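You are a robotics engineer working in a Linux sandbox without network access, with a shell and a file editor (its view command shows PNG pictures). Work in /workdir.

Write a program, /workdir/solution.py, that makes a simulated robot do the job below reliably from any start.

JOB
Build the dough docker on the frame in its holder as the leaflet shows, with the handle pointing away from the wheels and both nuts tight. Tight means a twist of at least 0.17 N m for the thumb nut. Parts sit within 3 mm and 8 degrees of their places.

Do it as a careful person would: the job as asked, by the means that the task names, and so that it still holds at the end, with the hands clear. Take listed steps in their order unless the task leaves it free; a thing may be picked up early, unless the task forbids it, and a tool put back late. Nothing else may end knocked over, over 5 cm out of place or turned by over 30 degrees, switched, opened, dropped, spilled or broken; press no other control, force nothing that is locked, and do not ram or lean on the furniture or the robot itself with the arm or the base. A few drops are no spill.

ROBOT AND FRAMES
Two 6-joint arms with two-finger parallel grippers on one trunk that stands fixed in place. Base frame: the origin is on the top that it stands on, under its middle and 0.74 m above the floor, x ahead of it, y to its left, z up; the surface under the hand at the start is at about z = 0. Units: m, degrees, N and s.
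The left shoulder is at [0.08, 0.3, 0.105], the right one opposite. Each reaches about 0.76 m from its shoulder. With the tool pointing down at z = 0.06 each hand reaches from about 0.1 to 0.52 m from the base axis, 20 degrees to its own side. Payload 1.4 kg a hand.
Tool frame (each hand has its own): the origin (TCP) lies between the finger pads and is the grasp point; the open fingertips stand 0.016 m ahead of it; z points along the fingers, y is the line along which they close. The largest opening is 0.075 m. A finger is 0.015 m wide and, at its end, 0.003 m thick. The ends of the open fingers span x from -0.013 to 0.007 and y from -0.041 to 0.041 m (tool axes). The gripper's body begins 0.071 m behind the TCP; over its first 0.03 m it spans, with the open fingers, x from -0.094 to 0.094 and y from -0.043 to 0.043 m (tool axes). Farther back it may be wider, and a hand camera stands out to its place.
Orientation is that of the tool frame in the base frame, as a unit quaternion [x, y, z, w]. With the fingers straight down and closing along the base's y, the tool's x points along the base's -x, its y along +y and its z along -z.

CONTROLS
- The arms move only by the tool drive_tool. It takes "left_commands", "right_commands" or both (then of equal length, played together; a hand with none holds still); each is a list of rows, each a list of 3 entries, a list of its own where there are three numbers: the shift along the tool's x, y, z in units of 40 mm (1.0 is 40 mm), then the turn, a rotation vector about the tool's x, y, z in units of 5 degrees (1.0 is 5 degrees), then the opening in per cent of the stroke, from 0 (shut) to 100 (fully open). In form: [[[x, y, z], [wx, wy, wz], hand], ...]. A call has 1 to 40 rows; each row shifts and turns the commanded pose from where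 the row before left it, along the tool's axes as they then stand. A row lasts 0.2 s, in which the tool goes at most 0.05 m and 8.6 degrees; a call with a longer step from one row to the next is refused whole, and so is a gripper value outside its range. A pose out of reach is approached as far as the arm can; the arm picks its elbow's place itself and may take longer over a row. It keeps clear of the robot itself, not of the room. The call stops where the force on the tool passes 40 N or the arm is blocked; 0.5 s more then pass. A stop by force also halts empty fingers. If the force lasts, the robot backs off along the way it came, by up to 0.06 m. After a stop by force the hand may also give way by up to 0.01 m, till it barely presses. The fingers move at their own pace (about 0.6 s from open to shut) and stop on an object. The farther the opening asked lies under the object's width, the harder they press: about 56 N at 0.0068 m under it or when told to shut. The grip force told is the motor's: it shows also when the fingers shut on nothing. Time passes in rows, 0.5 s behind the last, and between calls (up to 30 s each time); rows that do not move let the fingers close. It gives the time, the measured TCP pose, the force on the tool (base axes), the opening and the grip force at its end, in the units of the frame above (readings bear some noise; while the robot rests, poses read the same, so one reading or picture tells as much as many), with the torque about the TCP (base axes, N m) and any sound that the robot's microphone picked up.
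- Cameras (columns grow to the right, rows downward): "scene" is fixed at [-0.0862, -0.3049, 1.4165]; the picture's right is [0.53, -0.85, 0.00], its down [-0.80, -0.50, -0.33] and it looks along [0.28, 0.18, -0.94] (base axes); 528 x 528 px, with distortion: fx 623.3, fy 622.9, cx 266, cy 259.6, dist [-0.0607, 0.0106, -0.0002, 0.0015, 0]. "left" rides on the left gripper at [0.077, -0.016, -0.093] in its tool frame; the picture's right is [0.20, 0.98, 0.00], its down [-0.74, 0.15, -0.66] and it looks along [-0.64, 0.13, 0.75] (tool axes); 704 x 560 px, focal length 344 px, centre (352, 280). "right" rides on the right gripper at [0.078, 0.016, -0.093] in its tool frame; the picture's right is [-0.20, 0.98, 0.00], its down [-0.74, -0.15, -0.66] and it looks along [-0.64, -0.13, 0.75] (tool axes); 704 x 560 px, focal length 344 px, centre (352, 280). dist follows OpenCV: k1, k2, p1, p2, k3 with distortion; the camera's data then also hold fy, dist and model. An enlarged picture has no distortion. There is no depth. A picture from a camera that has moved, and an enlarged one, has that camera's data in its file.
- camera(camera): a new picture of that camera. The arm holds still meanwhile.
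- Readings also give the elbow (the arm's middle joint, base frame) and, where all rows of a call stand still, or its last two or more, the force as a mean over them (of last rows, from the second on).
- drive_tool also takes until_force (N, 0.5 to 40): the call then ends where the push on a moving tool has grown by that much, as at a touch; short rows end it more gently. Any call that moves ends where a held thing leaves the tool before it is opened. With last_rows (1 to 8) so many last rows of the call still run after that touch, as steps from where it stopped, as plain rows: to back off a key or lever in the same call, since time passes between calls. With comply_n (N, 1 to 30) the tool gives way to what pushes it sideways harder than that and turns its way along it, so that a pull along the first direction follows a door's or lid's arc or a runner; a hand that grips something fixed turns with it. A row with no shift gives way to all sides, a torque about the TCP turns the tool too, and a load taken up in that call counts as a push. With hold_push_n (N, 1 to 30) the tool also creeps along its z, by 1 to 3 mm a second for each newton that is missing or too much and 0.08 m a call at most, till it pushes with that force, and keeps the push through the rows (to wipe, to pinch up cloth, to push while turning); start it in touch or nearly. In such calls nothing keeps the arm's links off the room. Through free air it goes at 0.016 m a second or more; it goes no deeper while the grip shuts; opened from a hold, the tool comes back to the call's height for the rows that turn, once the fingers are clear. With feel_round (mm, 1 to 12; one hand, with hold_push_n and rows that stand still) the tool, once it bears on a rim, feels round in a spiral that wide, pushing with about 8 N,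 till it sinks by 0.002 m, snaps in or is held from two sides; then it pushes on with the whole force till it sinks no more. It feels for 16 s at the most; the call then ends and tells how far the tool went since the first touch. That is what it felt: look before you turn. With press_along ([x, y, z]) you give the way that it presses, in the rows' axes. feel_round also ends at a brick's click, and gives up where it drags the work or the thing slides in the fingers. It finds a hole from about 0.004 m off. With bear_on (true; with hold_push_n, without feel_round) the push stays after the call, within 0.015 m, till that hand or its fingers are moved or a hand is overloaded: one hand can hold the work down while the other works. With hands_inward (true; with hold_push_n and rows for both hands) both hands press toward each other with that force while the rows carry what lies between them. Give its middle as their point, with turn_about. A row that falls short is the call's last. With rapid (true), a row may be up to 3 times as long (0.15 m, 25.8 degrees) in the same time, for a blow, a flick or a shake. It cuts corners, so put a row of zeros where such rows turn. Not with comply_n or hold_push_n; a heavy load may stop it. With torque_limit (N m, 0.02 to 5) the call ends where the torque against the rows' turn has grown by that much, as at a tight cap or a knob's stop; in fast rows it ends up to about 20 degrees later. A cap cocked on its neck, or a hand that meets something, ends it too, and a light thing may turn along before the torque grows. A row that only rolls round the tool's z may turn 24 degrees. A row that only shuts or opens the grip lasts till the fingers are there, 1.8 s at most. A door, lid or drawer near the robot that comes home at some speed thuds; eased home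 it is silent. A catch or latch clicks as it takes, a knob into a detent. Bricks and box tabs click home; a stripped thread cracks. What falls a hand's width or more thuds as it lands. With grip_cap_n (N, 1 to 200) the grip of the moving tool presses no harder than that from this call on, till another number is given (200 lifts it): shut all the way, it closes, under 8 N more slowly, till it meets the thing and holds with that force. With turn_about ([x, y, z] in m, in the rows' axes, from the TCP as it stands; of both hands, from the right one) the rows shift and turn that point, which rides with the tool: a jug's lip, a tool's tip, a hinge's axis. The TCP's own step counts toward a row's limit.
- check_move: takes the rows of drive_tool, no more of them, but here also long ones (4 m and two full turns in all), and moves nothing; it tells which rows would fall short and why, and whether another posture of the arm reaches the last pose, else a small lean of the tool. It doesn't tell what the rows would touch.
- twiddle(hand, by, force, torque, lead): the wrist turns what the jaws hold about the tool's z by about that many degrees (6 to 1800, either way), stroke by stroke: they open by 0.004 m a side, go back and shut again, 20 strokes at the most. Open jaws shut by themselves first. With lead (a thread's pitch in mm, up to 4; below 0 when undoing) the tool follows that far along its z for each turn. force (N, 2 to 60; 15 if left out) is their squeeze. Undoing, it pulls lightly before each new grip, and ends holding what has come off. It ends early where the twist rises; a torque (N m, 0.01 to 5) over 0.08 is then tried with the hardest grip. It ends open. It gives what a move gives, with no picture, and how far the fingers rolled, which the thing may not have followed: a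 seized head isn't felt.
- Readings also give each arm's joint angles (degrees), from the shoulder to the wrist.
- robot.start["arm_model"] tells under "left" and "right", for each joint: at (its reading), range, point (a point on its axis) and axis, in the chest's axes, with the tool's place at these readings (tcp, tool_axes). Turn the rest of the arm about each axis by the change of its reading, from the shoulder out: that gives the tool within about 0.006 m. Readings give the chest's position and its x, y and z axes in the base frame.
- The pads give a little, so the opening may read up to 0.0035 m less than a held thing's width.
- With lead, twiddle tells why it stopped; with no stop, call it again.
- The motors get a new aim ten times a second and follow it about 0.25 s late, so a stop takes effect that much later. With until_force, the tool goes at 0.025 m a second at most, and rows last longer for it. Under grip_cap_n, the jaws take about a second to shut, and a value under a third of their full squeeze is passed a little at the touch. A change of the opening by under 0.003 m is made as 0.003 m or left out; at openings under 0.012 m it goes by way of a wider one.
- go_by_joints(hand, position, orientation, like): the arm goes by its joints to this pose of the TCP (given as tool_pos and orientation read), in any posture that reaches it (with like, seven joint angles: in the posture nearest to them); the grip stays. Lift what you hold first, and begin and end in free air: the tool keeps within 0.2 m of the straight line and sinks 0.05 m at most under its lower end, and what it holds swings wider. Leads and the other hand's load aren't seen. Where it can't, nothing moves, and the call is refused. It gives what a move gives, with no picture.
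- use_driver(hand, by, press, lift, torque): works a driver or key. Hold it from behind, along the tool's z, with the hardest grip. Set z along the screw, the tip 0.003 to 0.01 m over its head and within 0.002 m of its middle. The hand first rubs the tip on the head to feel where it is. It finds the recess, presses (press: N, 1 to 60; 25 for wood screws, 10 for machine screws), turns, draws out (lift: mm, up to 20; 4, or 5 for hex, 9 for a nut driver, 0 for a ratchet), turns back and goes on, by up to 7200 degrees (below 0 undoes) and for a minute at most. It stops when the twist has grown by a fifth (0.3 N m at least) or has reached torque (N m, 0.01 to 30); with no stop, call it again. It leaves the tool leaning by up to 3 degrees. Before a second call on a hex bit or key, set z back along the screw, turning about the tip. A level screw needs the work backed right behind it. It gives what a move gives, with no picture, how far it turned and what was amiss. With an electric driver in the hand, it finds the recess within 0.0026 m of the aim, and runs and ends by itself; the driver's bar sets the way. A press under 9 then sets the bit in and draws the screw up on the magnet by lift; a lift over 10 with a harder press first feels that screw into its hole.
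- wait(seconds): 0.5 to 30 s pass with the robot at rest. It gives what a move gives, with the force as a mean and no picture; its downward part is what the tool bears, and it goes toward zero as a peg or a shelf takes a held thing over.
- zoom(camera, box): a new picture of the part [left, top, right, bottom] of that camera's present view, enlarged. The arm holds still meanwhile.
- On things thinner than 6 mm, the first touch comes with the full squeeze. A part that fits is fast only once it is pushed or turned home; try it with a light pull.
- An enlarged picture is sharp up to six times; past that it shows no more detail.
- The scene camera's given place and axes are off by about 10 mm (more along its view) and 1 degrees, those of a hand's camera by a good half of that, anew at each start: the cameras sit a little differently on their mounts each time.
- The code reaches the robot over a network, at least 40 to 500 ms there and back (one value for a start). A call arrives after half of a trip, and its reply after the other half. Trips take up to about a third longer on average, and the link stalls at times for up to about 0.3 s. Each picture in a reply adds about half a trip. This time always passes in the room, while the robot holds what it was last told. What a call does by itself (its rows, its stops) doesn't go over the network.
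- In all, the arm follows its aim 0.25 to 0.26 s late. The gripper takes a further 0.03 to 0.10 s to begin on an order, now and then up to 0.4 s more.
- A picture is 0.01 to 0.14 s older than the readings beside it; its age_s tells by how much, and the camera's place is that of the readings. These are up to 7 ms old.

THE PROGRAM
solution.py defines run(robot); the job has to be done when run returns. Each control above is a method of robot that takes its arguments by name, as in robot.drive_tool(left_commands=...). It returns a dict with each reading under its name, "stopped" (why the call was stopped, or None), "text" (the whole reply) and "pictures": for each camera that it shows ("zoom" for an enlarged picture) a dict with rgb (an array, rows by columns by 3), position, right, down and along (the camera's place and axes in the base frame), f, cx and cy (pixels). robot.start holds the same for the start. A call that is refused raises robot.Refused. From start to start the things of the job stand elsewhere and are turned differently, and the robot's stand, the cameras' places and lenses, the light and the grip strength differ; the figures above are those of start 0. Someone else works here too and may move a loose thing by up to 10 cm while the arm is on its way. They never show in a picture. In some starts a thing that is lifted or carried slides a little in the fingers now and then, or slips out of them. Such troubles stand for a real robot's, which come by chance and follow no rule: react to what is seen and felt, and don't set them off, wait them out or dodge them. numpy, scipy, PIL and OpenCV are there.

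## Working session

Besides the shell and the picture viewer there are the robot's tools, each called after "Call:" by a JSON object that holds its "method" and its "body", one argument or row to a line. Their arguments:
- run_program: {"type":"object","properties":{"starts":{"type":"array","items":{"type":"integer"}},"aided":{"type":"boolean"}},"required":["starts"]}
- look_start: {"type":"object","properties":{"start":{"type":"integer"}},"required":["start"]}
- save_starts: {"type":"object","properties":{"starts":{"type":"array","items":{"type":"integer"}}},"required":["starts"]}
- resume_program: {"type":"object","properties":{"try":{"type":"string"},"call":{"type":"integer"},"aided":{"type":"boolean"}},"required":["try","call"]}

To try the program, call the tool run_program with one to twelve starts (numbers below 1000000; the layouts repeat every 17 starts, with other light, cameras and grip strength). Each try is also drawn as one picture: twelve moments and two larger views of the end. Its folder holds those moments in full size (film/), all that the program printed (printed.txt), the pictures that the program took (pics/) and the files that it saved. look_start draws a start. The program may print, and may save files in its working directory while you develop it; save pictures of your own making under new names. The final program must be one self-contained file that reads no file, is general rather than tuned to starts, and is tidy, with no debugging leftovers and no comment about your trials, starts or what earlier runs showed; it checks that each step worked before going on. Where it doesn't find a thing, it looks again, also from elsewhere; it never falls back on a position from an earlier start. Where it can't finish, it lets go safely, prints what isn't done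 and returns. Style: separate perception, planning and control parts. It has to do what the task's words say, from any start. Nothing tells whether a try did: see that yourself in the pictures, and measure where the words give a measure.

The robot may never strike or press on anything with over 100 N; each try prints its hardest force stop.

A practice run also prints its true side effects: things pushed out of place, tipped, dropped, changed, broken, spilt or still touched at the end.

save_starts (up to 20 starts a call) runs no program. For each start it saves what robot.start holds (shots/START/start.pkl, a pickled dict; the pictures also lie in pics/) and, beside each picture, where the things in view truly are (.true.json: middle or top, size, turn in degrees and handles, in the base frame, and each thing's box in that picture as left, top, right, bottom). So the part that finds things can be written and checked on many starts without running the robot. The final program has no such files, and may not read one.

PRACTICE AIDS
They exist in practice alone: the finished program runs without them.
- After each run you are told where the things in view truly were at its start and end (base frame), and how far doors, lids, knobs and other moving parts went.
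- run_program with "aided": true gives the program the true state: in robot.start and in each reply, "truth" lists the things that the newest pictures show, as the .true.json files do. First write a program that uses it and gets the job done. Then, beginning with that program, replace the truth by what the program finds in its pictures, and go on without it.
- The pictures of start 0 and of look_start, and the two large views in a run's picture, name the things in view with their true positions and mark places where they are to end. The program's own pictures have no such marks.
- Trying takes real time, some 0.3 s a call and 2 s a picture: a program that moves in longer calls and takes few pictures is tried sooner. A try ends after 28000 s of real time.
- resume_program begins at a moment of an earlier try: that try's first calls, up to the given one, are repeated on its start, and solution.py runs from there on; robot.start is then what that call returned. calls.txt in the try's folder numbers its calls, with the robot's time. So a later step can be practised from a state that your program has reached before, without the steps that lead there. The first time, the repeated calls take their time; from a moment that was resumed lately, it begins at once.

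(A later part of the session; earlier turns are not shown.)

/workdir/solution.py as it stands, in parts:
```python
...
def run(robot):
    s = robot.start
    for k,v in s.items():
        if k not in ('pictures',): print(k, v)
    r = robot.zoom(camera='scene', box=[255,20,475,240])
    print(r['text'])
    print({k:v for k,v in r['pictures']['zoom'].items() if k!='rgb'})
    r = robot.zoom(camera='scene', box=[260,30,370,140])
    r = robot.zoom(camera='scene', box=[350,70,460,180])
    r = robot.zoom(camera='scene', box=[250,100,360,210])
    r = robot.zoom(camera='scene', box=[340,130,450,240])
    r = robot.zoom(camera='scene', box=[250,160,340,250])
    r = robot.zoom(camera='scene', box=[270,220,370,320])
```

View /workdir/runs/002_start0/pics/001_zoom.png

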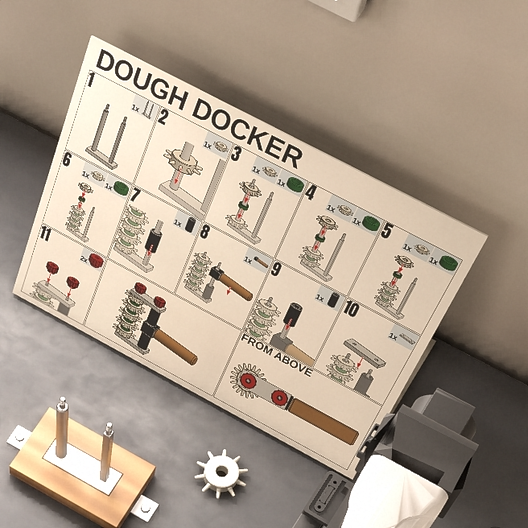

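View /workdir/runs/002_start0/pics/002_zoom.png

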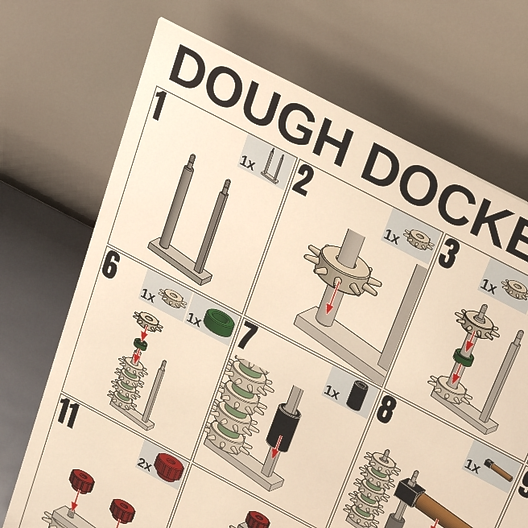

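View /workdir/runs/002_start0/pics/003_zoom.png

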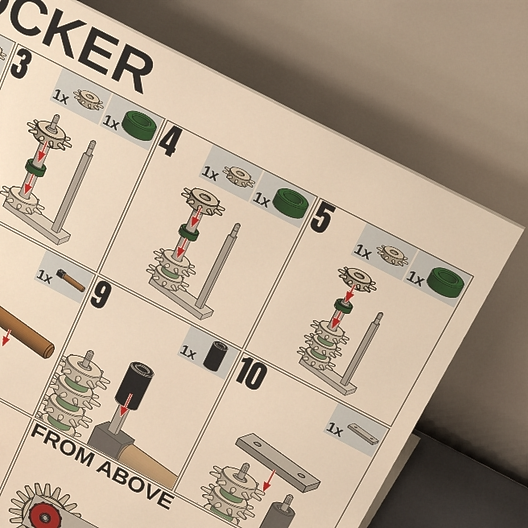

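View /workdir/runs/002_start0/pics/004_zoom.png

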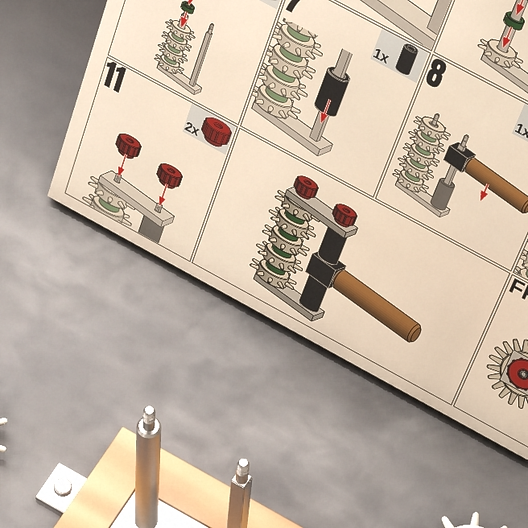

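View /workdir/runs/002_start0/pics/005_zoom.png

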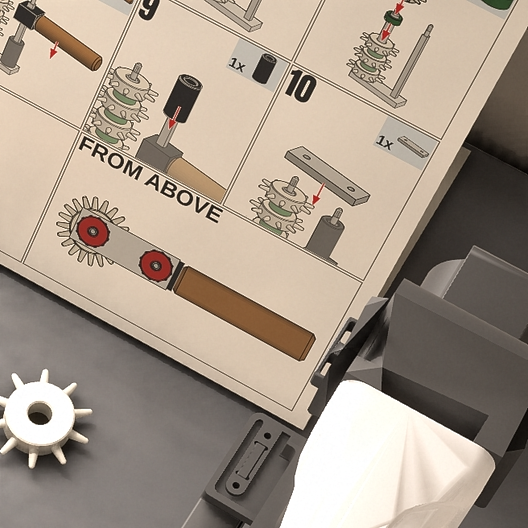

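View /workdir/runs/002_start0/pics/006_zoom.png

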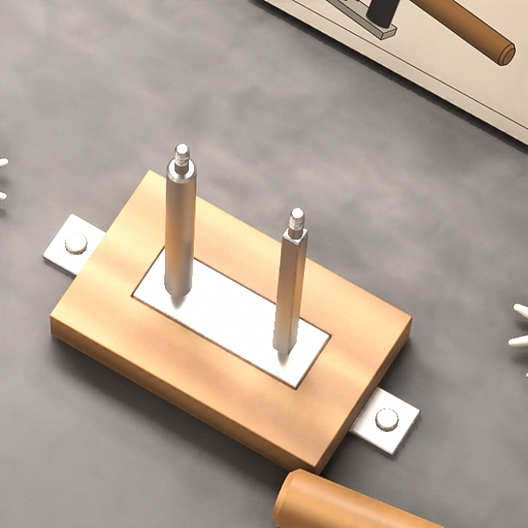

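View /workdir/runs/002_start0/pics/007_zoom.png

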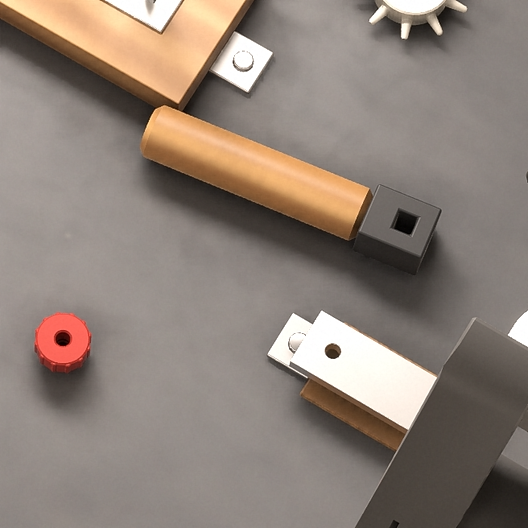

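View /workdir/runs/002_start0/film.png

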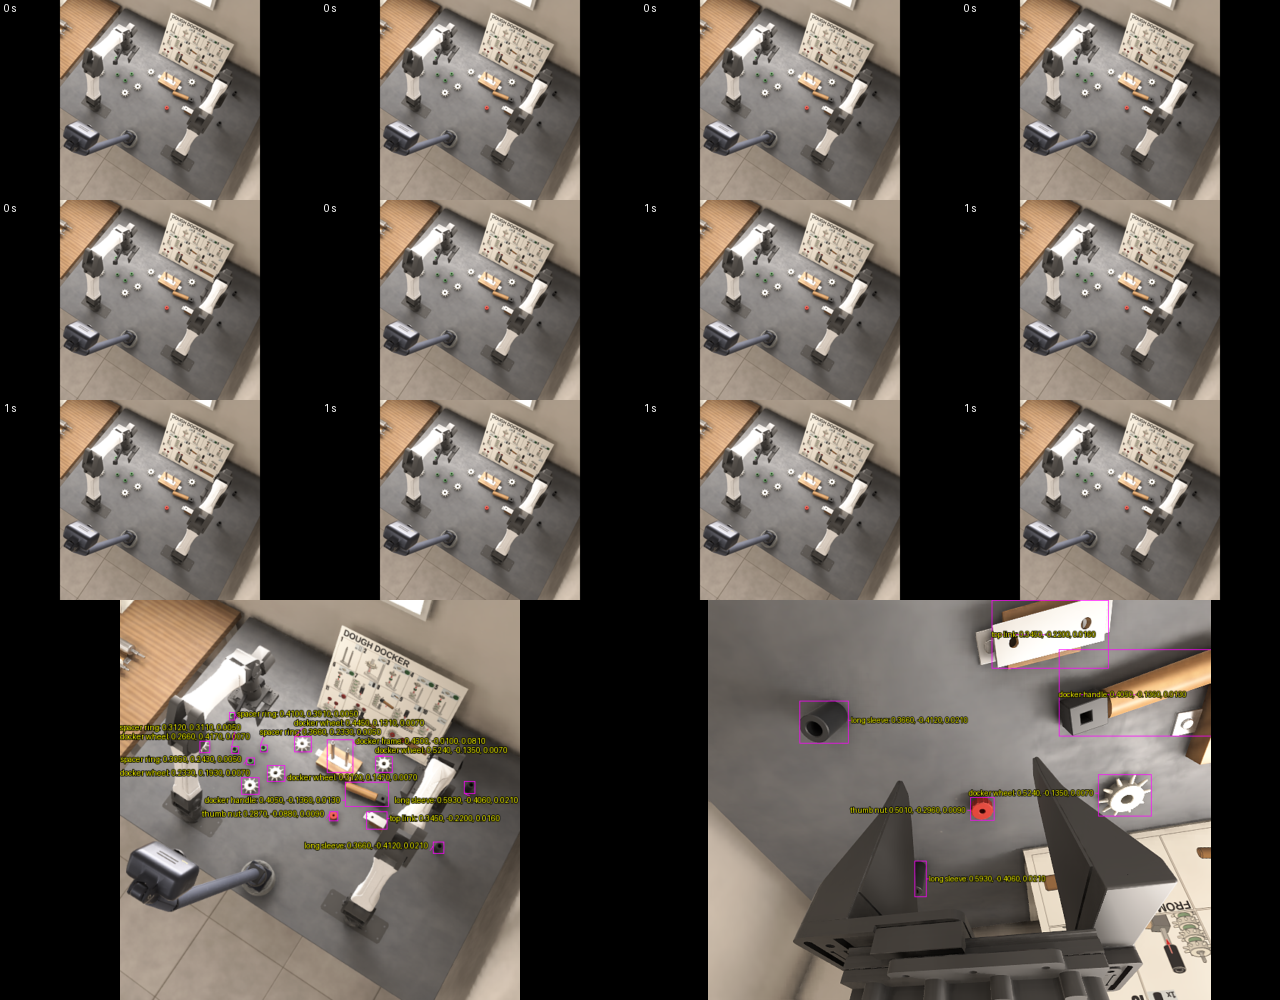

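```bash
cd /workdir; cat > /tmp/m.py <<'EOF'
import pickle, json, numpy as np, cv2
ims=[]
for s in range(17):
    d=pickle.load(open(f'shots/{s}/start.pkl','rb'))
    p=d['pictures']['scene']
    im=p['rgb'][:,:,::-1].copy()
    cv2.putText(im,str(s),(5,25),0,1,(0,255,255),2)
    ims.append(im)
    print(s,{k:(np.round(v,3).tolist() if k!='model' else v) for k,v in p.items() if k!='rgb'}, p['rgb'].shape)
    for h in ('left','right'):
        print('   ',h,d[h+'_tool_pos'],d[h+'_orientation'],d['pictures'][h]['f'],d['pictures'][h]['rgb'].shape, list(d['pictures'][h].keys()))
    T={}
    for c in ('scene','left','right'):
        for t in json.load(open(f'shots/{s}/pics/000_{c}.true.json'))['things']:
            T[(t['name'],tuple(t['centre']))]=t
    for k,t in sorted(T.items()):
        print('      ',t['name'],t['centre'],t['size'],t['yaw'],t['tilt'])
ims.append(ims[0]*0)
for i in range(3):
    cv2.imwrite(f'/tmp/m{i}.png',np.vstack([np.hstack(ims[i*6+j*3:i*6+j*3+3]) for j in range(2)]))
EOF
python3 /tmp/m.py > /tmp/m.txt; head -60 /tmp/m.txt; grep -E "^[0-9]" /tmp/m.txt | cut -c1-330; grep frame /tmp/m.txt;  grep link /tmp/m.txt; grep handle /tmp/m.txt
```

```text
0 {'position': [-0.086, -0.305, 1.416], 'right': [0.53, -0.848, 0.0], 'down': [-0.799, -0.5, -0.335], 'along': [0.284, 0.178, -0.942], 'f': 623.3, 'cx': 266.0, 'cy': 259.6, 'fy': 622.9, 'dist': [-0.061, 0.011, -0.0, 0.002, 0.0], 'model': 'radial', 'age_s': 0.072} (528, 528, 3)
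    left [0.3958, 0.297, 0.1092] [-0.001, 1.0, -0.002, -0.01] 344.4 (560, 704, 3) ['position', 'right', 'down', 'along', 'f', 'cx', 'cy', 'age_s', 'rgb']
    right [0.3978, -0.2958, 0.1285] [-0.001, 1.0, 0.003, 0.001] 344.4 (560, 704, 3) ['position', 'right', 'down', 'along', 'f', 'cx', 'cy', 'age_s', 'rgb']
       docker frame [0.45, -0.01, 0.081] [0.08, 0.028, 0.137] -90.0 0
       docker handle [0.405, -0.136, 0.013] [0.138, 0.026, 0.026] 98.0 0
       docker wheel [0.233, 0.193, 0.007] [0.056, 0.054, 0.014] 3.0 0
       docker wheel [0.266, 0.417, 0.007] [0.056, 0.054, 0.014] 150.0 0
       docker wheel [0.312, 0.147, 0.007] [0.056, 0.054, 0.014] -101.0 0
       docker wheel [0.445, 0.131, 0.007] [0.056, 0.054, 0.014] -150.0 0
       docker wheel [0.524, -0.135, 0.007] [0.056, 0.054, 0.014] 58.0 0
       long sleeve [0.366, -0.412, 0.021] [0.023, 0.023, 0.043] -48.0 0
       long sleeve [0.593, -0.406, 0.021] [0.023, 0.023, 0.043] -81.0 0
       spacer ring [0.305, 0.243, 0.005] [0.023, 0.023, 0.01] 13.0 0
       spacer ring [0.312, 0.311, 0.005] [0.023, 0.023, 0.01] 64.0 0
       spacer ring [0.366, 0.233, 0.005] [0.023, 0.023, 0.01] -22.0 0
       spacer ring [0.41, 0.391, 0.005] [0.023, 0.023, 0.01] -180.0 0
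       thumb nut [0.287, -0.088, 0.009] [0.024, 0.024, 0.017] 102.0 0
       thumb nut [0.501, -0.296, 0.009] [0.024, 0.024, 0.017] 165.0 0
       top link [0.345, -0.22, 0.016] [0.08, 0.028, 0.008] -90.0 0
1 {'position': [0.134, 0.007, 1.088], 'right': [-0.048, -0.999, 0.0], 'down': [-0.975, 0.047, -0.218], 'along': [0.218, -0.01, -0.976], 'f': 604.7, 'cx': 266.0, 'cy': 259.6, 'fy': 604.2, 'dist': [-0.061, 0.011, -0.0, 0.002, 0.0], 'model': 'radial', 'age_s': 0.091} (528, 528, 3)
    left [0.3973, 0.2967, 0.1165] [0.0, 1.0, -0.002, -0.006] 344.4 (560, 704, 3) ['position', 'right', 'down', 'along', 'f', 'cx', 'cy', 'age_s', 'rgb']
    right [0.3962, -0.2967, 0.1218] [0.001, 1.0, 0.003, -0.014] 344.4 (560, 704, 3) ['position', 'right', 'down', 'along', 'f', 'cx', 'cy', 'age_s', 'rgb']
       docker frame [0.45, -0.01, 0.081] [0.08, 0.028, 0.137] -90.0 0
       docker handle [0.459, -0.185, 0.013] [0.138, 0.026, 0.026] -81.0 0
       docker wheel [0.262, 0.0, 0.007] [0.056, 0.054, 0.014] -136.0 0
       docker wheel [0.35, 0.477, 0.007] [0.056, 0.054, 0.014] 41.0 0
       docker wheel [0.377, 0.065, 0.007] [0.056, 0.054, 0.014] 175.0 0
       docker wheel [0.378, 0.353, 0.007] [0.056, 0.054, 0.014] -110.0 0
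       docker wheel [0.453, 0.191, 0.007] [0.056, 0.054, 0.014] -119.0 0
       long sleeve [0.345, -0.003, 0.021] [0.023, 0.023, 0.043] -95.0 0
       long sleeve [0.545, -0.261, 0.021] [0.023, 0.023, 0.043] 147.0 0
       spacer ring [0.306, 0.27, 0.005] [0.023, 0.023, 0.01] 156.0 0
       spacer ring [0.466, 0.109, 0.005] [0.023, 0.023, 0.01] 133.0 0
       spacer ring [0.519, 0.323, 0.005] [0.023, 0.023, 0.01] 30.0 0
       spacer ring [0.621, 0.353, 0.005] [0.023, 0.023, 0.01] 134.0 0
       thumb nut [0.38, -0.351, 0.009] [0.024, 0.024, 0.017] -157.0 0
       thumb nut [0.548, -0.043, 0.009] [0.024, 0.024, 0.017] -52.0 0
       top link [0.339, -0.226, 0.016] [0.08, 0.028, 0.008] -91.0 0
2 {'position': [-0.46, 0.944, 0.658], 'right': [-0.753, -0.658, 0.0], 'down': [-0.263, 0.301, -0.917], 'along': [0.603, -0.69, -0.399], 'f': 663.1, 'cx': 266.0, 'cy': 259.6, 'fy': 662.6, 'dist': [-0.061, 0.011, -0.0, 0.002, 0.0], 'model': 'radial', 'age_s': 0.102} (528, 528, 3)
    left [0.3922, 0.2966, 0.118] [0.0, 1.0, -0.002, -0.016] 344.4 (560, 704, 3) ['position', 'right', 'down', 'along', 'f', 'cx', 'cy', 'age_s', 'rgb']
    right [0.3975, -0.297, 0.1223] [-0.002, 1.0, 0.003, -0.01] 344.4 (560, 704, 3) ['position', 'right', 'down', 'along', 'f', 'cx', 'cy', 'age_s', 'rgb']
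       docker frame [0.4, -0.06, 0.081] [0.08, 0.028, 0.137] -90.0 0
       docker handle [0.191, -0.117, 0.013] [0.138, 0.026, 0.026] -165.0 0
       docker wheel [0.128, 0.101, 0.007] [0.056, 0.054, 0.014] -113.0 0
       docker wheel [0.209, 0.034, 0.007] [0.056, 0.054, 0.014] -1.0 0
       docker wheel [0.338, 0.129, 0.007] [0.056, 0.054, 0.014] -152.0 0
       docker wheel [0.348, 0.356, 0.007] [0.056, 0.054, 0.014] 142.0 0
       docker wheel [0.48, 0.365, 0.007] [0.056, 0.054, 0.014] -99.0 0
       leaflet [0.637, -0.056, 0.133] [0.42, 0.193, 0.265] -89.0 0
       long sleeve [0.454, 0.063, 0.021] [0.023, 0.023, 0.043] -34.0 0
       spacer ring [0.138, 0.292, 0.005] [0.023, 0.023, 0.01] -110.0 0
       spacer ring [0.211, 0.278, 0.005] [0.023, 0.023, 0.01] 140.0 0
       spacer ring [0.292, -0.027, 0.005] [0.023, 0.023, 0.01] 66.0 0
       spacer ring [0.398, 0.061, 0.005] [0.023, 0.023, 0.01] 18.0 0
       thumb nut [0.423, -0.342, 0.009] [0.024, 0.024, 0.017] 23.0 0
       thumb nut [0.427, -0.183, 0.009] [0.024, 0.024, 0.017] 138.0 0
       top link [0.297, -0.265, 0.016] [0.08, 0.028, 0.008] -88.0 0
3 {'position': [0.056, -0.198, 1.052], 'right': [0.339, -0.941, 0.0], 'down': [-0.889, -0.32, -0.329], 'along': [0.309, 0.111, -0.944], 'f': 451.6, 'cx': 266.0, 'cy': 259.6, 'fy': 451.3, 'dist': [-0.061, 0.011, -0.0, 0.002, 0.0], 'model': 'radial', 'age_s': 0.085} (528, 528, 3)
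    left [0.397, 0.2966, 0.117] [0.001, 1.0, -0.003, -0.007] 344.4 (560, 704, 3) ['position', 'right', 'down', 'along', 'f', 'cx', 'cy', 'age_s', 'rgb']
    right [0.3966, -0.2968, 0.1224] [-0.001, 1.0, 0.003, -0.013] 344.4 (560, 704, 3) ['position', 'right', 'down', 'along', 'f', 'cx', 'cy', 'age_s', 'rgb']
0 {'position': [-0.086, -0.305, 1.416], 'right': [0.53, -0.848, 0.0], 'down': [-0.799, -0.5, -0.335], 'along': [0.284, 0.178, -0.942], 'f': 623.3, 'cx': 266.0, 'cy': 259.6, 'fy': 622.9, 'dist': [-0.061, 0.011, -0.0, 0.002, 0.0], 'model': 'radial', 'age_s': 0.072} (528, 528, 3)
1 {'position': [0.134, 0.007, 1.088], 'right': [-0.048, -0.999, 0.0], 'down': [-0.975, 0.047, -0.218], 'along': [0.218, -0.01, -0.976], 'f': 604.7, 'cx': 266.0, 'cy': 259.6, 'fy': 604.2, 'dist': [-0.061, 0.011, -0.0, 0.002, 0.0], 'model': 'radial', 'age_s': 0.091} (528, 528, 3)
2 {'position': [-0.46, 0.944, 0.658], 'right': [-0.753, -0.658, 0.0], 'down': [-0.263, 0.301, -0.917], 'along': [0.603, -0.69, -0.399], 'f': 663.1, 'cx': 266.0, 'cy': 259.6, 'fy': 662.6, 'dist': [-0.061, 0.011, -0.0, 0.002, 0.0], 'model': 'radial', 'age_s': 0.102} (528, 528, 3)
3 {'position': [0.056, -0.198, 1.052], 'right': [0.339, -0.941, 0.0], 'down': [-0.889, -0.32, -0.329], 'along': [0.309, 0.111, -0.944], 'f': 451.6, 'cx': 266.0, 'cy': 259.6, 'fy': 451.3, 'dist': [-0.061, 0.011, -0.0, 0.002, 0.0], 'model': 'radial', 'age_s': 0.085} (528, 528, 3)
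4 {'position': [-0.075, 0.141, 1.393], 'right': [-0.215, -0.977, 0.0], 'down': [-0.915, 0.202, -0.349], 'along': [0.341, -0.075, -0.937], 'f': 663.1, 'cx': 266.0, 'cy': 259.6, 'fy': 662.6, 'dist': [-0.061, 0.011, -0.0, 0.002, 0.0], 'model': 'radial', 'age_s': 0.065} (528, 528, 3)
5 {'position': [-0.292, 1.648, 0.552], 'right': [-0.939, -0.344, 0.0], 'down': [-0.082, 0.224, -0.971], 'along': [0.334, -0.912, -0.238], 'f': 663.1, 'cx': 266.0, 'cy': 259.6, 'fy': 662.6, 'dist': [-0.061, 0.011, -0.0, 0.002, 0.0], 'model': 'radial', 'age_s': 0.113} (528, 528, 3)
6 {'position': [-0.19, 0.147, 1.384], 'right': [-0.118, -0.993, 0.0], 'down': [-0.919, 0.109, -0.378], 'along': [0.376, -0.045, -0.926], 'f': 663.1, 'cx': 266.0, 'cy': 259.6, 'fy': 662.6, 'dist': [-0.061, 0.011, -0.0, 0.002, 0.0], 'model': 'radial', 'age_s': 0.117} (528, 528, 3)
7 {'position': [-0.069, 0.083, 1.438], 'right': [-0.286, -0.958, 0.0], 'down': [-0.904, 0.27, -0.33], 'along': [0.317, -0.094, -0.944], 'f': 610.0, 'cx': 266.0, 'cy': 259.6, 'fy': 609.6, 'dist': [-0.061, 0.011, -0.0, 0.002, 0.0], 'model': 'radial', 'age_s': 0.033} (528, 528, 3)
8 {'position': [-0.059, 0.18, 1.119], 'right': [-0.223, -0.975, 0.0], 'down': [-0.915, 0.21, -0.344], 'along': [0.335, -0.077, -0.939], 'f': 580.1, 'cx': 266.0, 'cy': 259.6, 'fy': 579.7, 'dist': [-0.061, 0.011, -0.0, 0.002, 0.0], 'model': 'radial', 'age_s': 0.025} (528, 528, 3)
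9 {'position': [-0.15, 0.61, 0.762], 'right': [-0.623, -0.782, 0.0], 'down': [-0.502, 0.4, -0.767], 'along': [0.6, -0.478, -0.642], 'f': 523.4, 'cx': 266.0, 'cy': 259.6, 'fy': 523.0, 'dist': [-0.061, 0.011, -0.0, 0.002, 0.0], 'model': 'radial', 'age_s': 0.026} (528, 528, 3)
10 {'position': [-0.101, -0.532, 0.86], 'right': [0.722, -0.692, 0.0], 'down': [-0.504, -0.526, -0.685], 'along': [0.474, 0.495, -0.728], 'f': 460.4, 'cx': 266.0, 'cy': 259.6, 'fy': 460.1, 'dist': [-0.061, 0.011, -0.0, 0.002, 0.0], 'model': 'radial', 'age_s': 0.076} (528, 528, 3)
11 {'position': [-0.384, 0.116, 0.37], 'right': [-0.132, -0.991, 0.0], 'down': [-0.3, 0.04, -0.953], 'along': [0.945, -0.126, -0.303], 'f': 556.4, 'cx': 266.0, 'cy': 259.6, 'fy': 556.0, 'dist': [-0.061, 0.011, -0.0, 0.002, 0.0], 'model': 'radial', 'age_s': 0.1} (528, 528, 3)
12 {'position': [-0.186, -0.085, 1.43], 'right': [0.174, -0.985, 0.0], 'down': [-0.905, -0.16, -0.395], 'along': [0.389, 0.069, -0.919], 'f': 598.8, 'cx': 266.0, 'cy': 259.6, 'fy': 598.4, 'dist': [-0.061, 0.011, -0.0, 0.002, 0.0], 'model': 'radial', 'age_s': 0.093} (528, 528, 3)
13 {'position': [-1.106, 0.331, 0.731], 'right': [-0.261, -0.965, 0.0], 'down': [-0.347, 0.094, -0.933], 'along': [0.901, -0.244, -0.36], 'f': 663.1, 'cx': 266.0, 'cy': 259.6, 'fy': 662.6, 'dist': [-0.061, 0.011, -0.0, 0.002, 0.0], 'model': 'radial', 'age_s': 0.093} (528, 528, 3)
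14 {'position': [-0.685, 1.369, 0.484], 'right': [-0.825, -0.565, 0.0], 'down': [-0.11, 0.16, -0.981], 'along': [0.554, -0.809, -0.194], 'f': 663.1, 'cx': 266.0, 'cy': 259.6, 'fy': 662.6, 'dist': [-0.061, 0.011, -0.0, 0.002, 0.0], 'model': 'radial', 'age_s': 0.124} (528, 528, 3)
15 {'position': [-0.152, 0.001, 1.368], 'right': [0.248, -0.969, 0.0], 'down': [-0.894, -0.229, -0.385], 'along': [0.373, 0.096, -0.923], 'f': 617.0, 'cx': 266.0, 'cy': 259.6, 'fy': 616.6, 'dist': [-0.061, 0.011, -0.0, 0.002, 0.0], 'model': 'radial', 'age_s': 0.096} (528, 528, 3)
16 {'position': [0.105, 0.263, 1.046], 'right': [-0.632, -0.775, 0.0], 'down': [-0.725, 0.591, -0.353], 'along': [0.274, -0.223, -0.936], 'f': 530.4, 'cx': 266.0, 'cy': 259.6, 'fy': 530.0, 'dist': [-0.061, 0.011, -0.0, 0.002, 0.0], 'model': 'radial', 'age_s': 0.016} (528, 528, 3)
       docker frame [0.45, -0.01, 0.081] [0.08, 0.028, 0.137] -90.0 0
       docker frame [0.45, -0.01, 0.081] [0.08, 0.028, 0.137] -90.0 0
       docker frame [0.4, -0.06, 0.081] [0.08, 0.028, 0.137] -90.0 0
       docker frame [0.45, -0.06, 0.081] [0.08, 0.028, 0.137] -90.0 0
       docker frame [0.45, -0.01, 0.081] [0.08, 0.028, 0.137] -90.0 0
       docker frame [0.45, -0.01, 0.081] [0.08, 0.028, 0.137] -90.0 0
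       docker frame [0.45, -0.01, 0.081] [0.08, 0.028, 0.137] -90.0 0
       docker frame [0.45, -0.06, 0.081] [0.08, 0.028, 0.137] -90.0 0
       docker frame [0.45, -0.01, 0.081] [0.08, 0.028, 0.137] -90.0 0
       docker frame [0.45, -0.01, 0.081] [0.08, 0.028, 0.137] -90.0 0
       docker frame [0.45, -0.01, 0.081] [0.08, 0.028, 0.137] -90.0 0
       docker frame [0.467, -0.042, 0.081] [0.08, 0.028, 0.137] -45.0 0
       docker frame [0.45, 0.04, 0.081] [0.08, 0.028, 0.137] -90.0 0
       docker frame [0.467, -0.042, 0.081] [0.08, 0.028, 0.137] -45.0 0
       docker frame [0.45, 0.09, 0.081] [0.08, 0.028, 0.137] -90.0 0
       docker frame [0.45, -0.01, 0.081] [0.08, 0.028, 0.137] -90.0 0
       top link [0.345, -0.22, 0.016] [0.08, 0.028, 0.008] -90.0 0
       top link [0.339, -0.226, 0.016] [0.08, 0.028, 0.008] -91.0 0
       top link [0.297, -0.265, 0.016] [0.08, 0.028, 0.008] -88.0 0
       top link [0.345, -0.27, 0.016] [0.08, 0.028, 0.008] -90.0 0
       top link [0.345, -0.22, 0.016] [0.08, 0.028, 0.008] -90.0 0
       top link [0.343, -0.214, 0.016] [0.08, 0.028, 0.008] -90.0 0
       top link [0.346, -0.212, 0.016] [0.08, 0.028, 0.008] -87.0 0
       top link [0.345, -0.27, 0.016] [0.08, 0.028, 0.008] -90.0 0
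       top link [0.348, -0.215, 0.016] [0.08, 0.028, 0.008] -83.0 0
       top link [0.346, -0.221, 0.016] [0.08, 0.028, 0.008] -88.0 0
       top link [0.345, -0.22, 0.016] [0.08, 0.028, 0.008] -90.0 0
       top link [0.541, -0.265, 0.016] [0.08, 0.028, 0.008] -45.0 0
       top link [0.345, -0.17, 0.016] [0.08, 0.028, 0.008] -90.0 0
       top link [0.534, -0.264, 0.016] [0.08, 0.028, 0.008] -41.0 0
       top link [0.298, -0.278, 0.016] [0.08, 0.028, 0.008] -97.0 0
       top link [0.345, -0.12, 0.016] [0.08, 0.028, 0.008] -90.0 0
       top link [0.347, -0.213, 0.016] [0.08, 0.028, 0.008] -86.0 0
       docker handle [0.405, -0.136, 0.013] [0.138, 0.026, 0.026] 98.0 0
       docker handle [0.459, -0.185, 0.013] [0.138, 0.026, 0.026] -81.0 0
       docker handle [0.191, -0.117, 0.013] [0.138, 0.026, 0.026] -165.0 0
       docker handle [0.234, -0.285, 0.013] [0.138, 0.026, 0.026] 99.0 0
       docker handle [0.415, -0.283, 0.013] [0.138, 0.026, 0.026] 74.0 0
       docker handle [0.435, -0.27, 0.013] [0.138, 0.026, 0.026] 102.0 0
       docker handle [0.494, -0.29, 0.013] [0.138, 0.026, 0.026] 174.0 0
       docker handle [0.2, -0.032, 0.013] [0.138, 0.026, 0.026] 27.0 0
       docker handle [0.425, -0.462, 0.013] [0.138, 0.026, 0.026] -98.0 0
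       docker handle [0.44, -0.184, 0.013] [0.138, 0.026, 0.026] -130.0 0
       docker handle [0.478, -0.406, 0.013] [0.138, 0.026, 0.026] 42.0 0
       docker handle [0.368, -0.101, 0.013] [0.138, 0.026, 0.026] 109.0 0
       docker handle [0.194, -0.101, 0.013] [0.138, 0.026, 0.026] 91.0 0
       docker handle [0.669, -0.461, 0.013] [0.138, 0.026, 0.026] -69.0 0
       docker handle [0.394, -0.324, 0.013] [0.138, 0.026, 0.026] -134.0 0
       docker handle [0.5, -0.095, 0.013] [0.138, 0.026, 0.026] 132.0 0
       docker handle [0.528, -0.033, 0.013] [0.138, 0.026, 0.026] 88.0 0
```

View /tmp/m0.png

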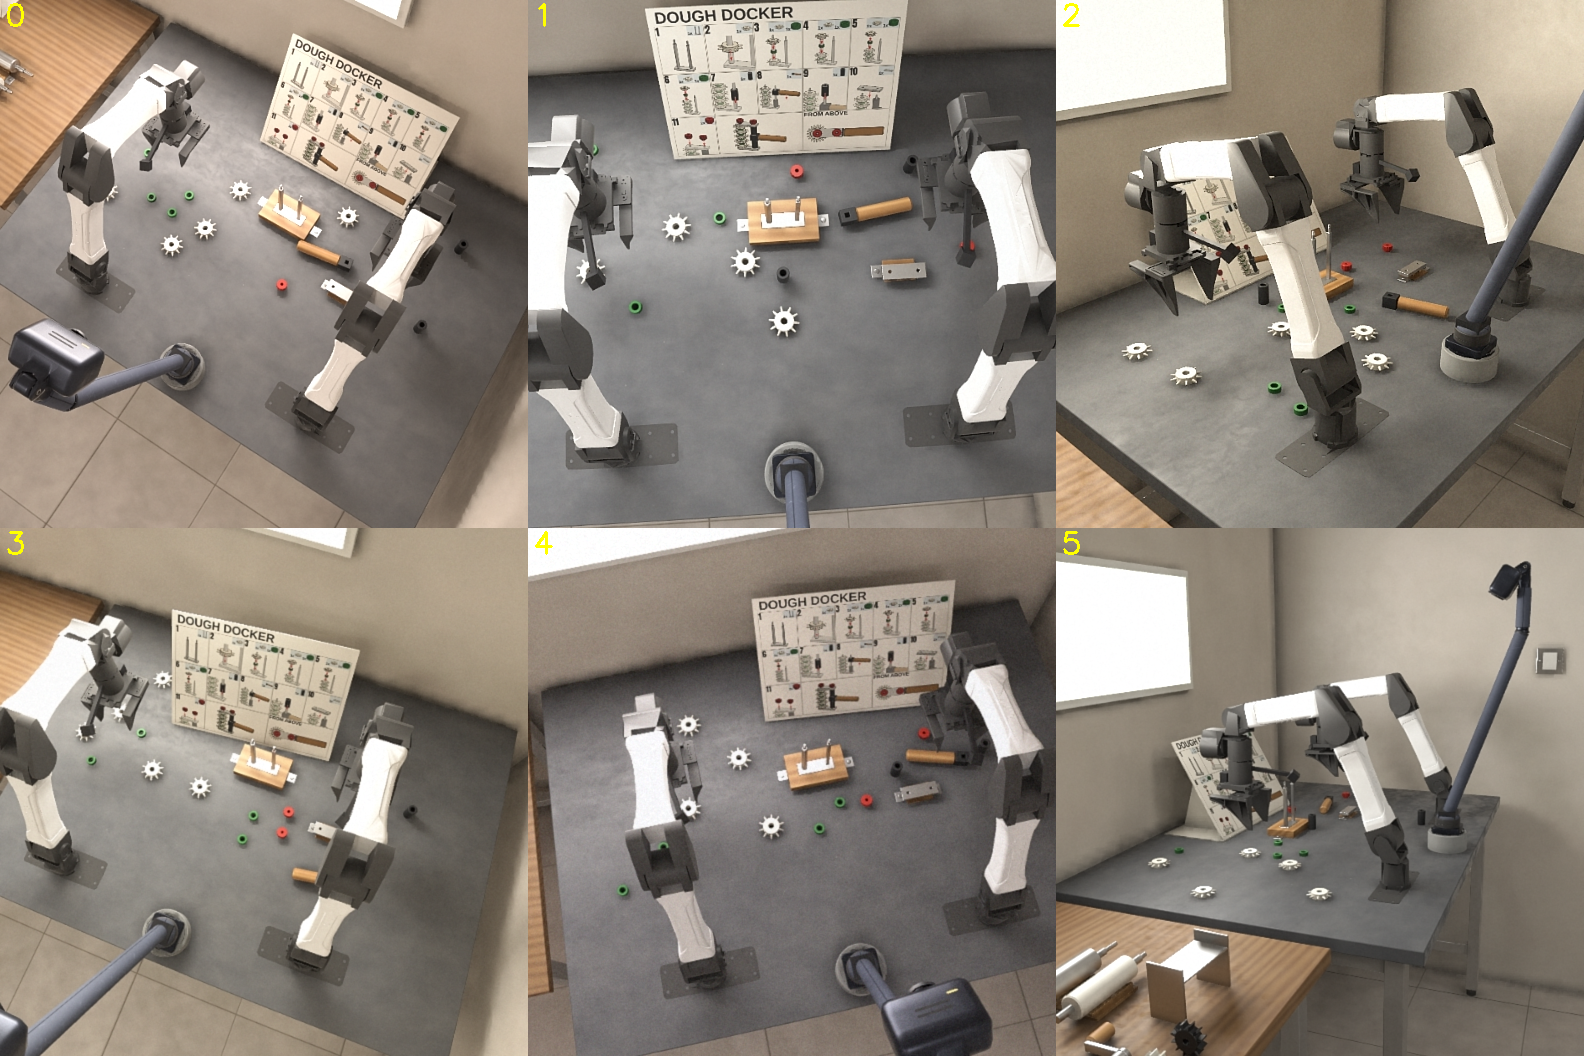

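View /tmp/m1.png

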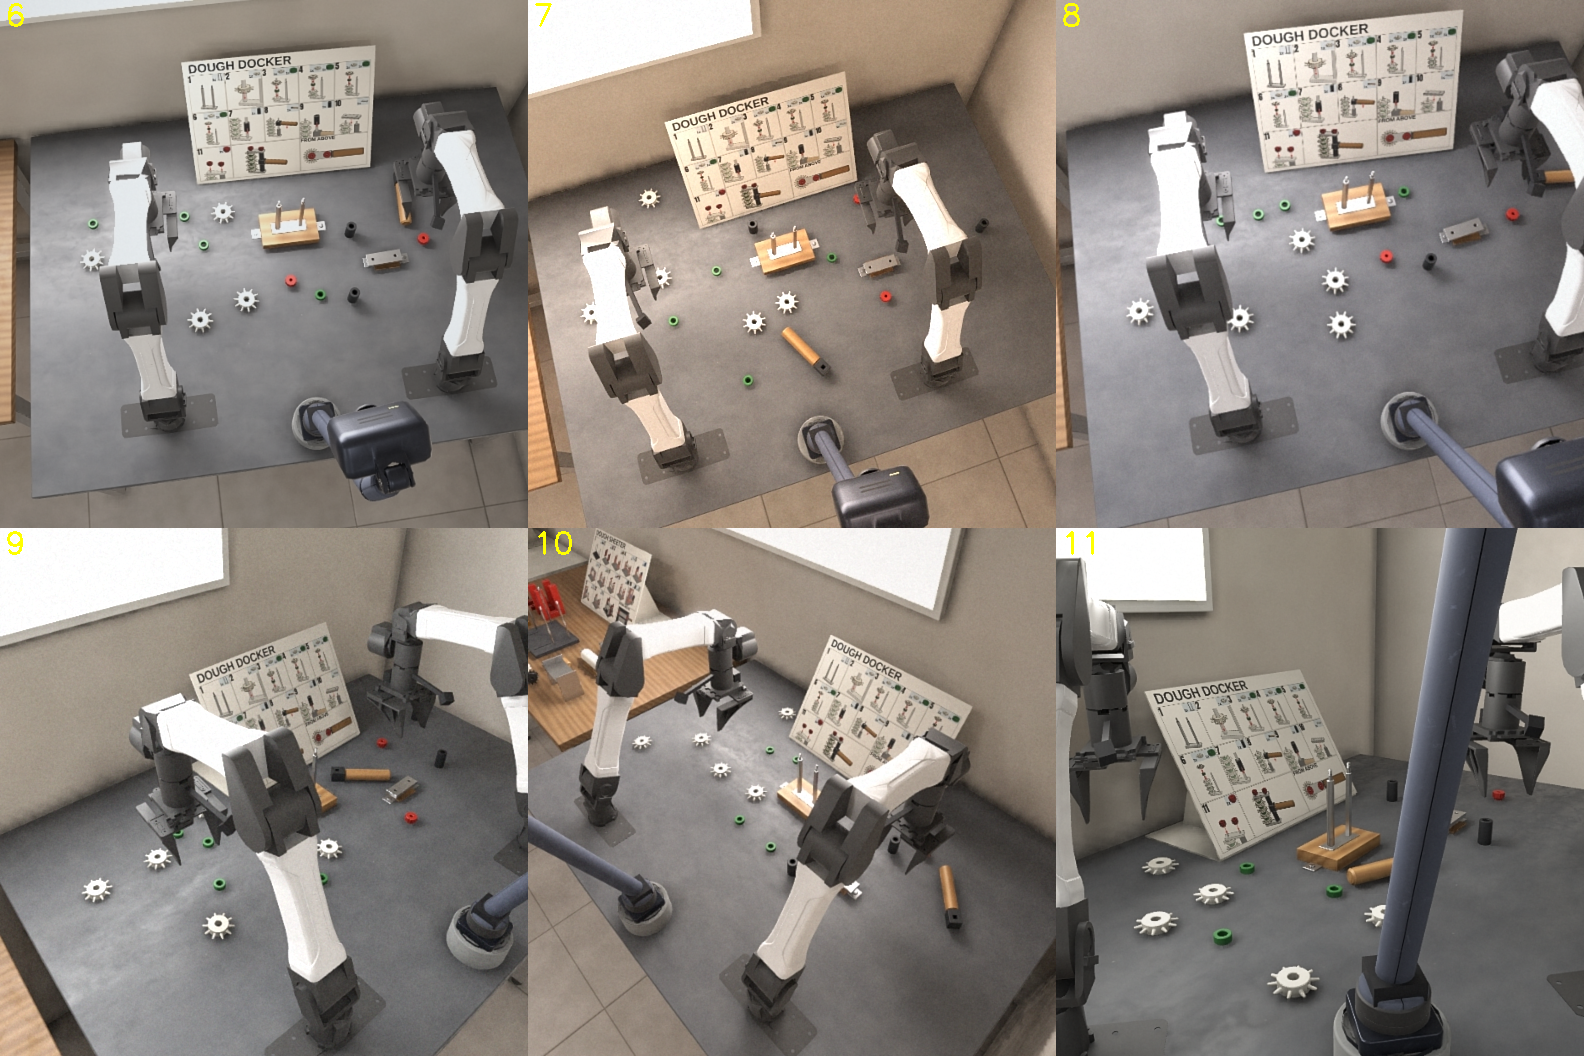

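View /tmp/m2.png

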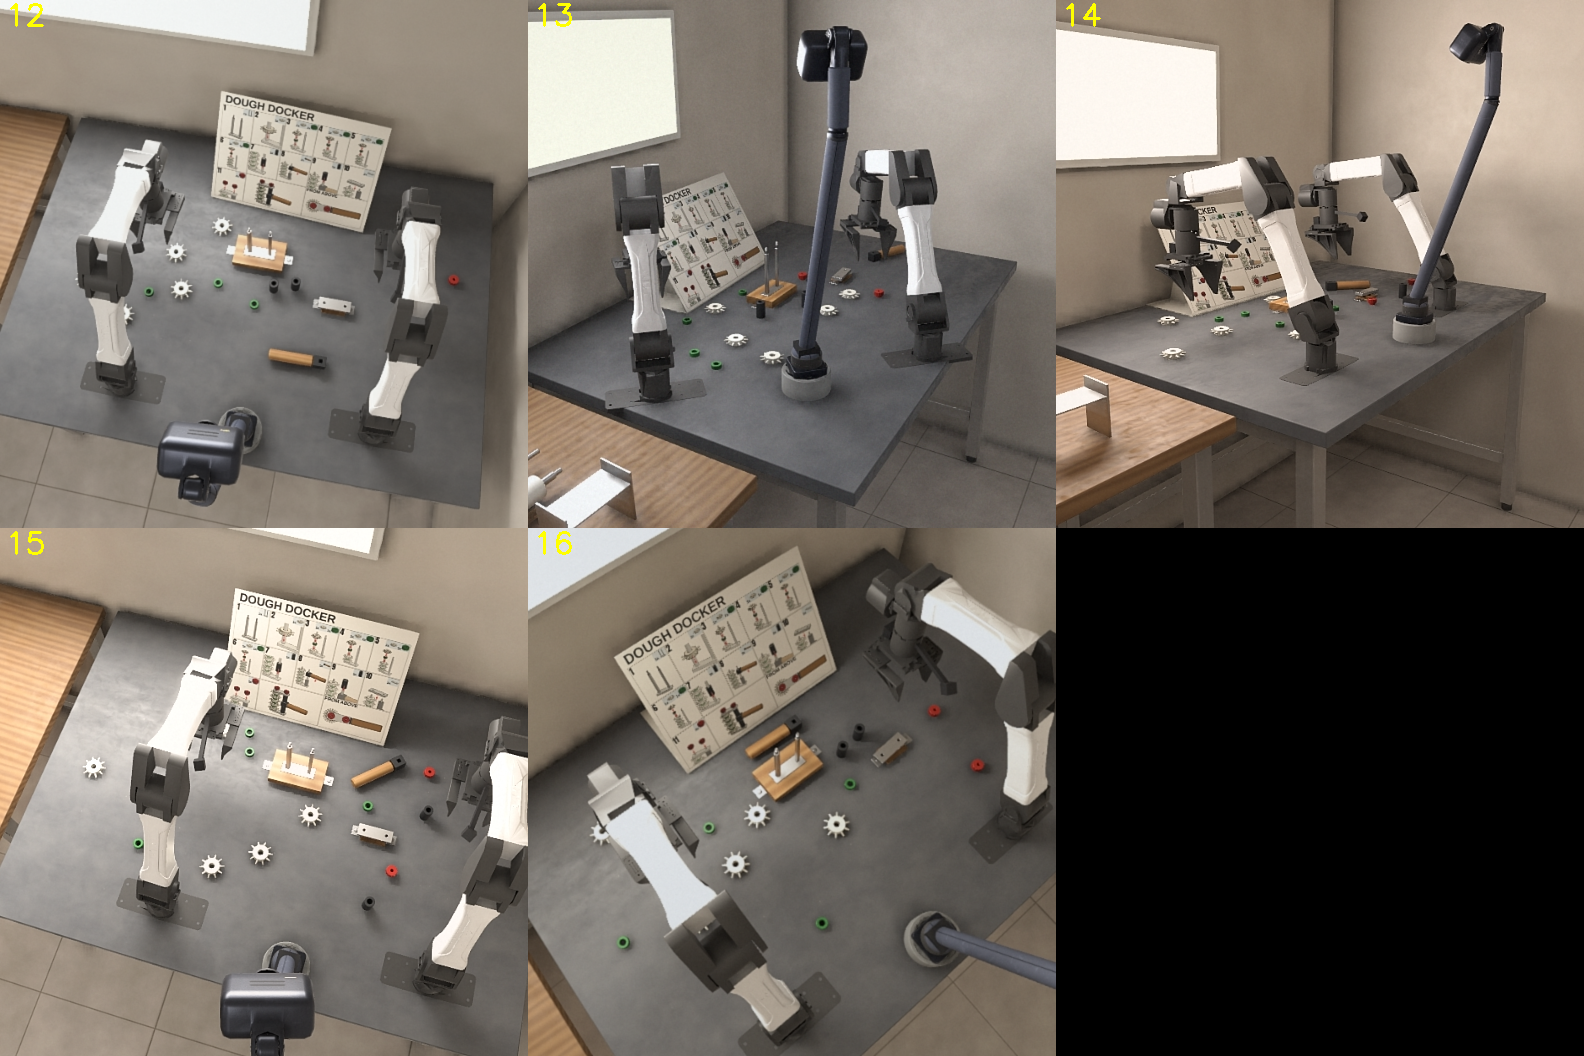

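```bash
cd /workdir; ls; cat > /tmp/m2.py <<'EOF'
import pickle, json, numpy as np, cv2
W=[]
for s in range(17):
    T={}
    for c in ('scene','left','right'):
        for t in json.load(open(f'shots/{s}/pics/000_{c}.true.json'))['things']:
            T[(t['name'],tuple(t['centre']))]=t
    im=np.full((330,440,3),255,np.uint8)
    def P(x,y): return (int(220-y*340),int(310-x*340))
    for y in (.3,-.3): cv2.circle(im,P(.06,y),10,(0,0,0),1)
    cv2.circle(im,P(0,0),14,(0,0,0),1)
    for g in np.arange(0,.81,.1): cv2.line(im,P(g,.65),P(g,-.65),(230,230,230),1)
    for g in np.arange(-.6,.61,.1): cv2.line(im,P(0,g),P(.85,g),(230,230,230),1)
    col={'docker wheel':(200,150,0),'spacer ring':(0,160,0),'long sleeve':(0,0,0),'thumb nut':(0,0,255),'docker handle':(0,120,220),'top link':(120,120,120),'docker frame':(200,0,200),'leaflet':(0,200,200)}
    cnt={}
    for k,t in T.items():
        x,y,z=t['centre']; n=t['name']; cnt[n]=cnt.get(n,0)+1
        if n in('docker wheel','spacer ring','long sleeve','thumb nut'):
            cv2.circle(im,P(x,y),int(t['size'][0]*170),col[n],-1)
        else:
            a=np.radians(t['yaw']);u=np.array([np.cos(a),np.sin(a)]);v=np.array([-u[1],u[0]])
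            c=np.array([x,y]);pts=[P(*(c+i*u*t['size'][0]/2+j*v*t['size'][1]/2)) for i,j in((1,1),(1,-1),(-1,-1),(-1,1))]
            cv2.polylines(im,[np.array(pts)],True,col.get(n,(0,0,0)),2)
            if n not in col: print(s,t)
            if n=='leaflet': print(s,t)
    print(s,cnt)
    cv2.putText(im,str(s),(5,25),0,1,(0,0,0),2); cv2.rectangle(im,(0,0),(439,329),(0,0,0),1)
    W.append(im)
W+= [W[0]*0]*3
cv2.imwrite('/tmp/lay.png',np.vstack([np.hstack(W[i*4:i*4+4]) for i in range(5)]))
EOF
python3 /tmp/m2.py
```

```text
pics
runs
shots
solution.py
start0
0 {'docker wheel': 5, 'spacer ring': 4, 'long sleeve': 2, 'docker handle': 1, 'top link': 1, 'thumb nut': 2, 'docker frame': 1}
1 {'docker wheel': 5, 'spacer ring': 4, 'long sleeve': 2, 'docker handle': 1, 'top link': 1, 'thumb nut': 2, 'docker frame': 1}
2 {'name': 'leaflet', 'centre': [0.637, -0.056, 0.133], 'size': [0.42, 0.193, 0.265], 'yaw': -89.0, 'tilt': 0, 'foot_top_z': [0.0, 0.265], 'box': [422, 273, 704, 560]}
2 {'docker wheel': 5, 'spacer ring': 4, 'long sleeve': 1, 'docker handle': 1, 'top link': 1, 'thumb nut': 2, 'docker frame': 1, 'leaflet': 1}
3 {'docker wheel': 5, 'spacer ring': 4, 'long sleeve': 2, 'docker handle': 1, 'top link': 1, 'thumb nut': 2, 'docker frame': 1}
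4 {'docker wheel': 5, 'spacer ring': 4, 'long sleeve': 2, 'docker handle': 1, 'top link': 1, 'thumb nut': 2, 'docker frame': 1}
5 {'docker wheel': 5, 'spacer ring': 4, 'long sleeve': 2, 'docker handle': 1, 'top link': 1, 'thumb nut': 2, 'docker frame': 1}
6 {'docker wheel': 5, 'spacer ring': 4, 'long sleeve': 2, 'docker handle': 1, 'top link': 1, 'thumb nut': 2, 'docker frame': 1}
7 {'docker wheel': 5, 'spacer ring': 4, 'long sleeve': 2, 'docker handle': 1, 'top link': 1, 'thumb nut': 2, 'docker frame': 1}
8 {'docker wheel': 5, 'spacer ring': 4, 'long sleeve': 2, 'docker handle': 1, 'top link': 1, 'thumb nut': 2, 'docker frame': 1}
9 {'name': 'leaflet', 'centre': [0.651, -0.109, 0.133], 'size': [0.42, 0.193, 0.265], 'yaw': -87.0, 'tilt': 0, 'foot_top_z': [0.0, 0.265], 'box': [368, 266, 704, 560]}
9 {'docker wheel': 4, 'spacer ring': 4, 'long sleeve': 2, 'docker handle': 1, 'top link': 1, 'thumb nut': 2, 'docker frame': 1, 'leaflet': 1}
10 {'docker wheel': 5, 'spacer ring': 4, 'long sleeve': 2, 'docker handle': 1, 'top link': 1, 'thumb nut': 2, 'docker frame': 1}
11 {'docker wheel': 5, 'spacer ring': 4, 'long sleeve': 2, 'docker handle': 1, 'top link': 1, 'thumb nut': 2, 'docker frame': 1}
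12 {'docker wheel': 5, 'spacer ring': 4, 'long sleeve': 2, 'docker handle': 1, 'top link': 1, 'thumb nut': 2, 'docker frame': 1}
13 {'docker wheel': 5, 'spacer ring': 4, 'long sleeve': 2, 'docker handle': 1, 'top link': 1, 'thumb nut': 2, 'docker frame': 1}
14 {'name': 'leaflet', 'centre': [0.64, -0.023, 0.133], 'size': [0.42, 0.193, 0.265], 'yaw': -91.0, 'tilt': 0, 'foot_top_z': [0.0, 0.265], 'box': [456, 291, 704, 560]}
14 {'docker wheel': 5, 'spacer ring': 4, 'long sleeve': 1, 'docker handle': 1, 'top link': 1, 'thumb nut': 2, 'leaflet': 1}
15 {'docker wheel': 5, 'spacer ring': 4, 'long sleeve': 2, 'docker handle': 1, 'top link': 1, 'thumb nut': 2, 'docker frame': 1}
16 {'docker wheel': 5, 'spacer ring': 4, 'long sleeve': 2, 'docker handle': 1, 'top link': 1, 'thumb nut': 2, 'docker frame': 1}
```

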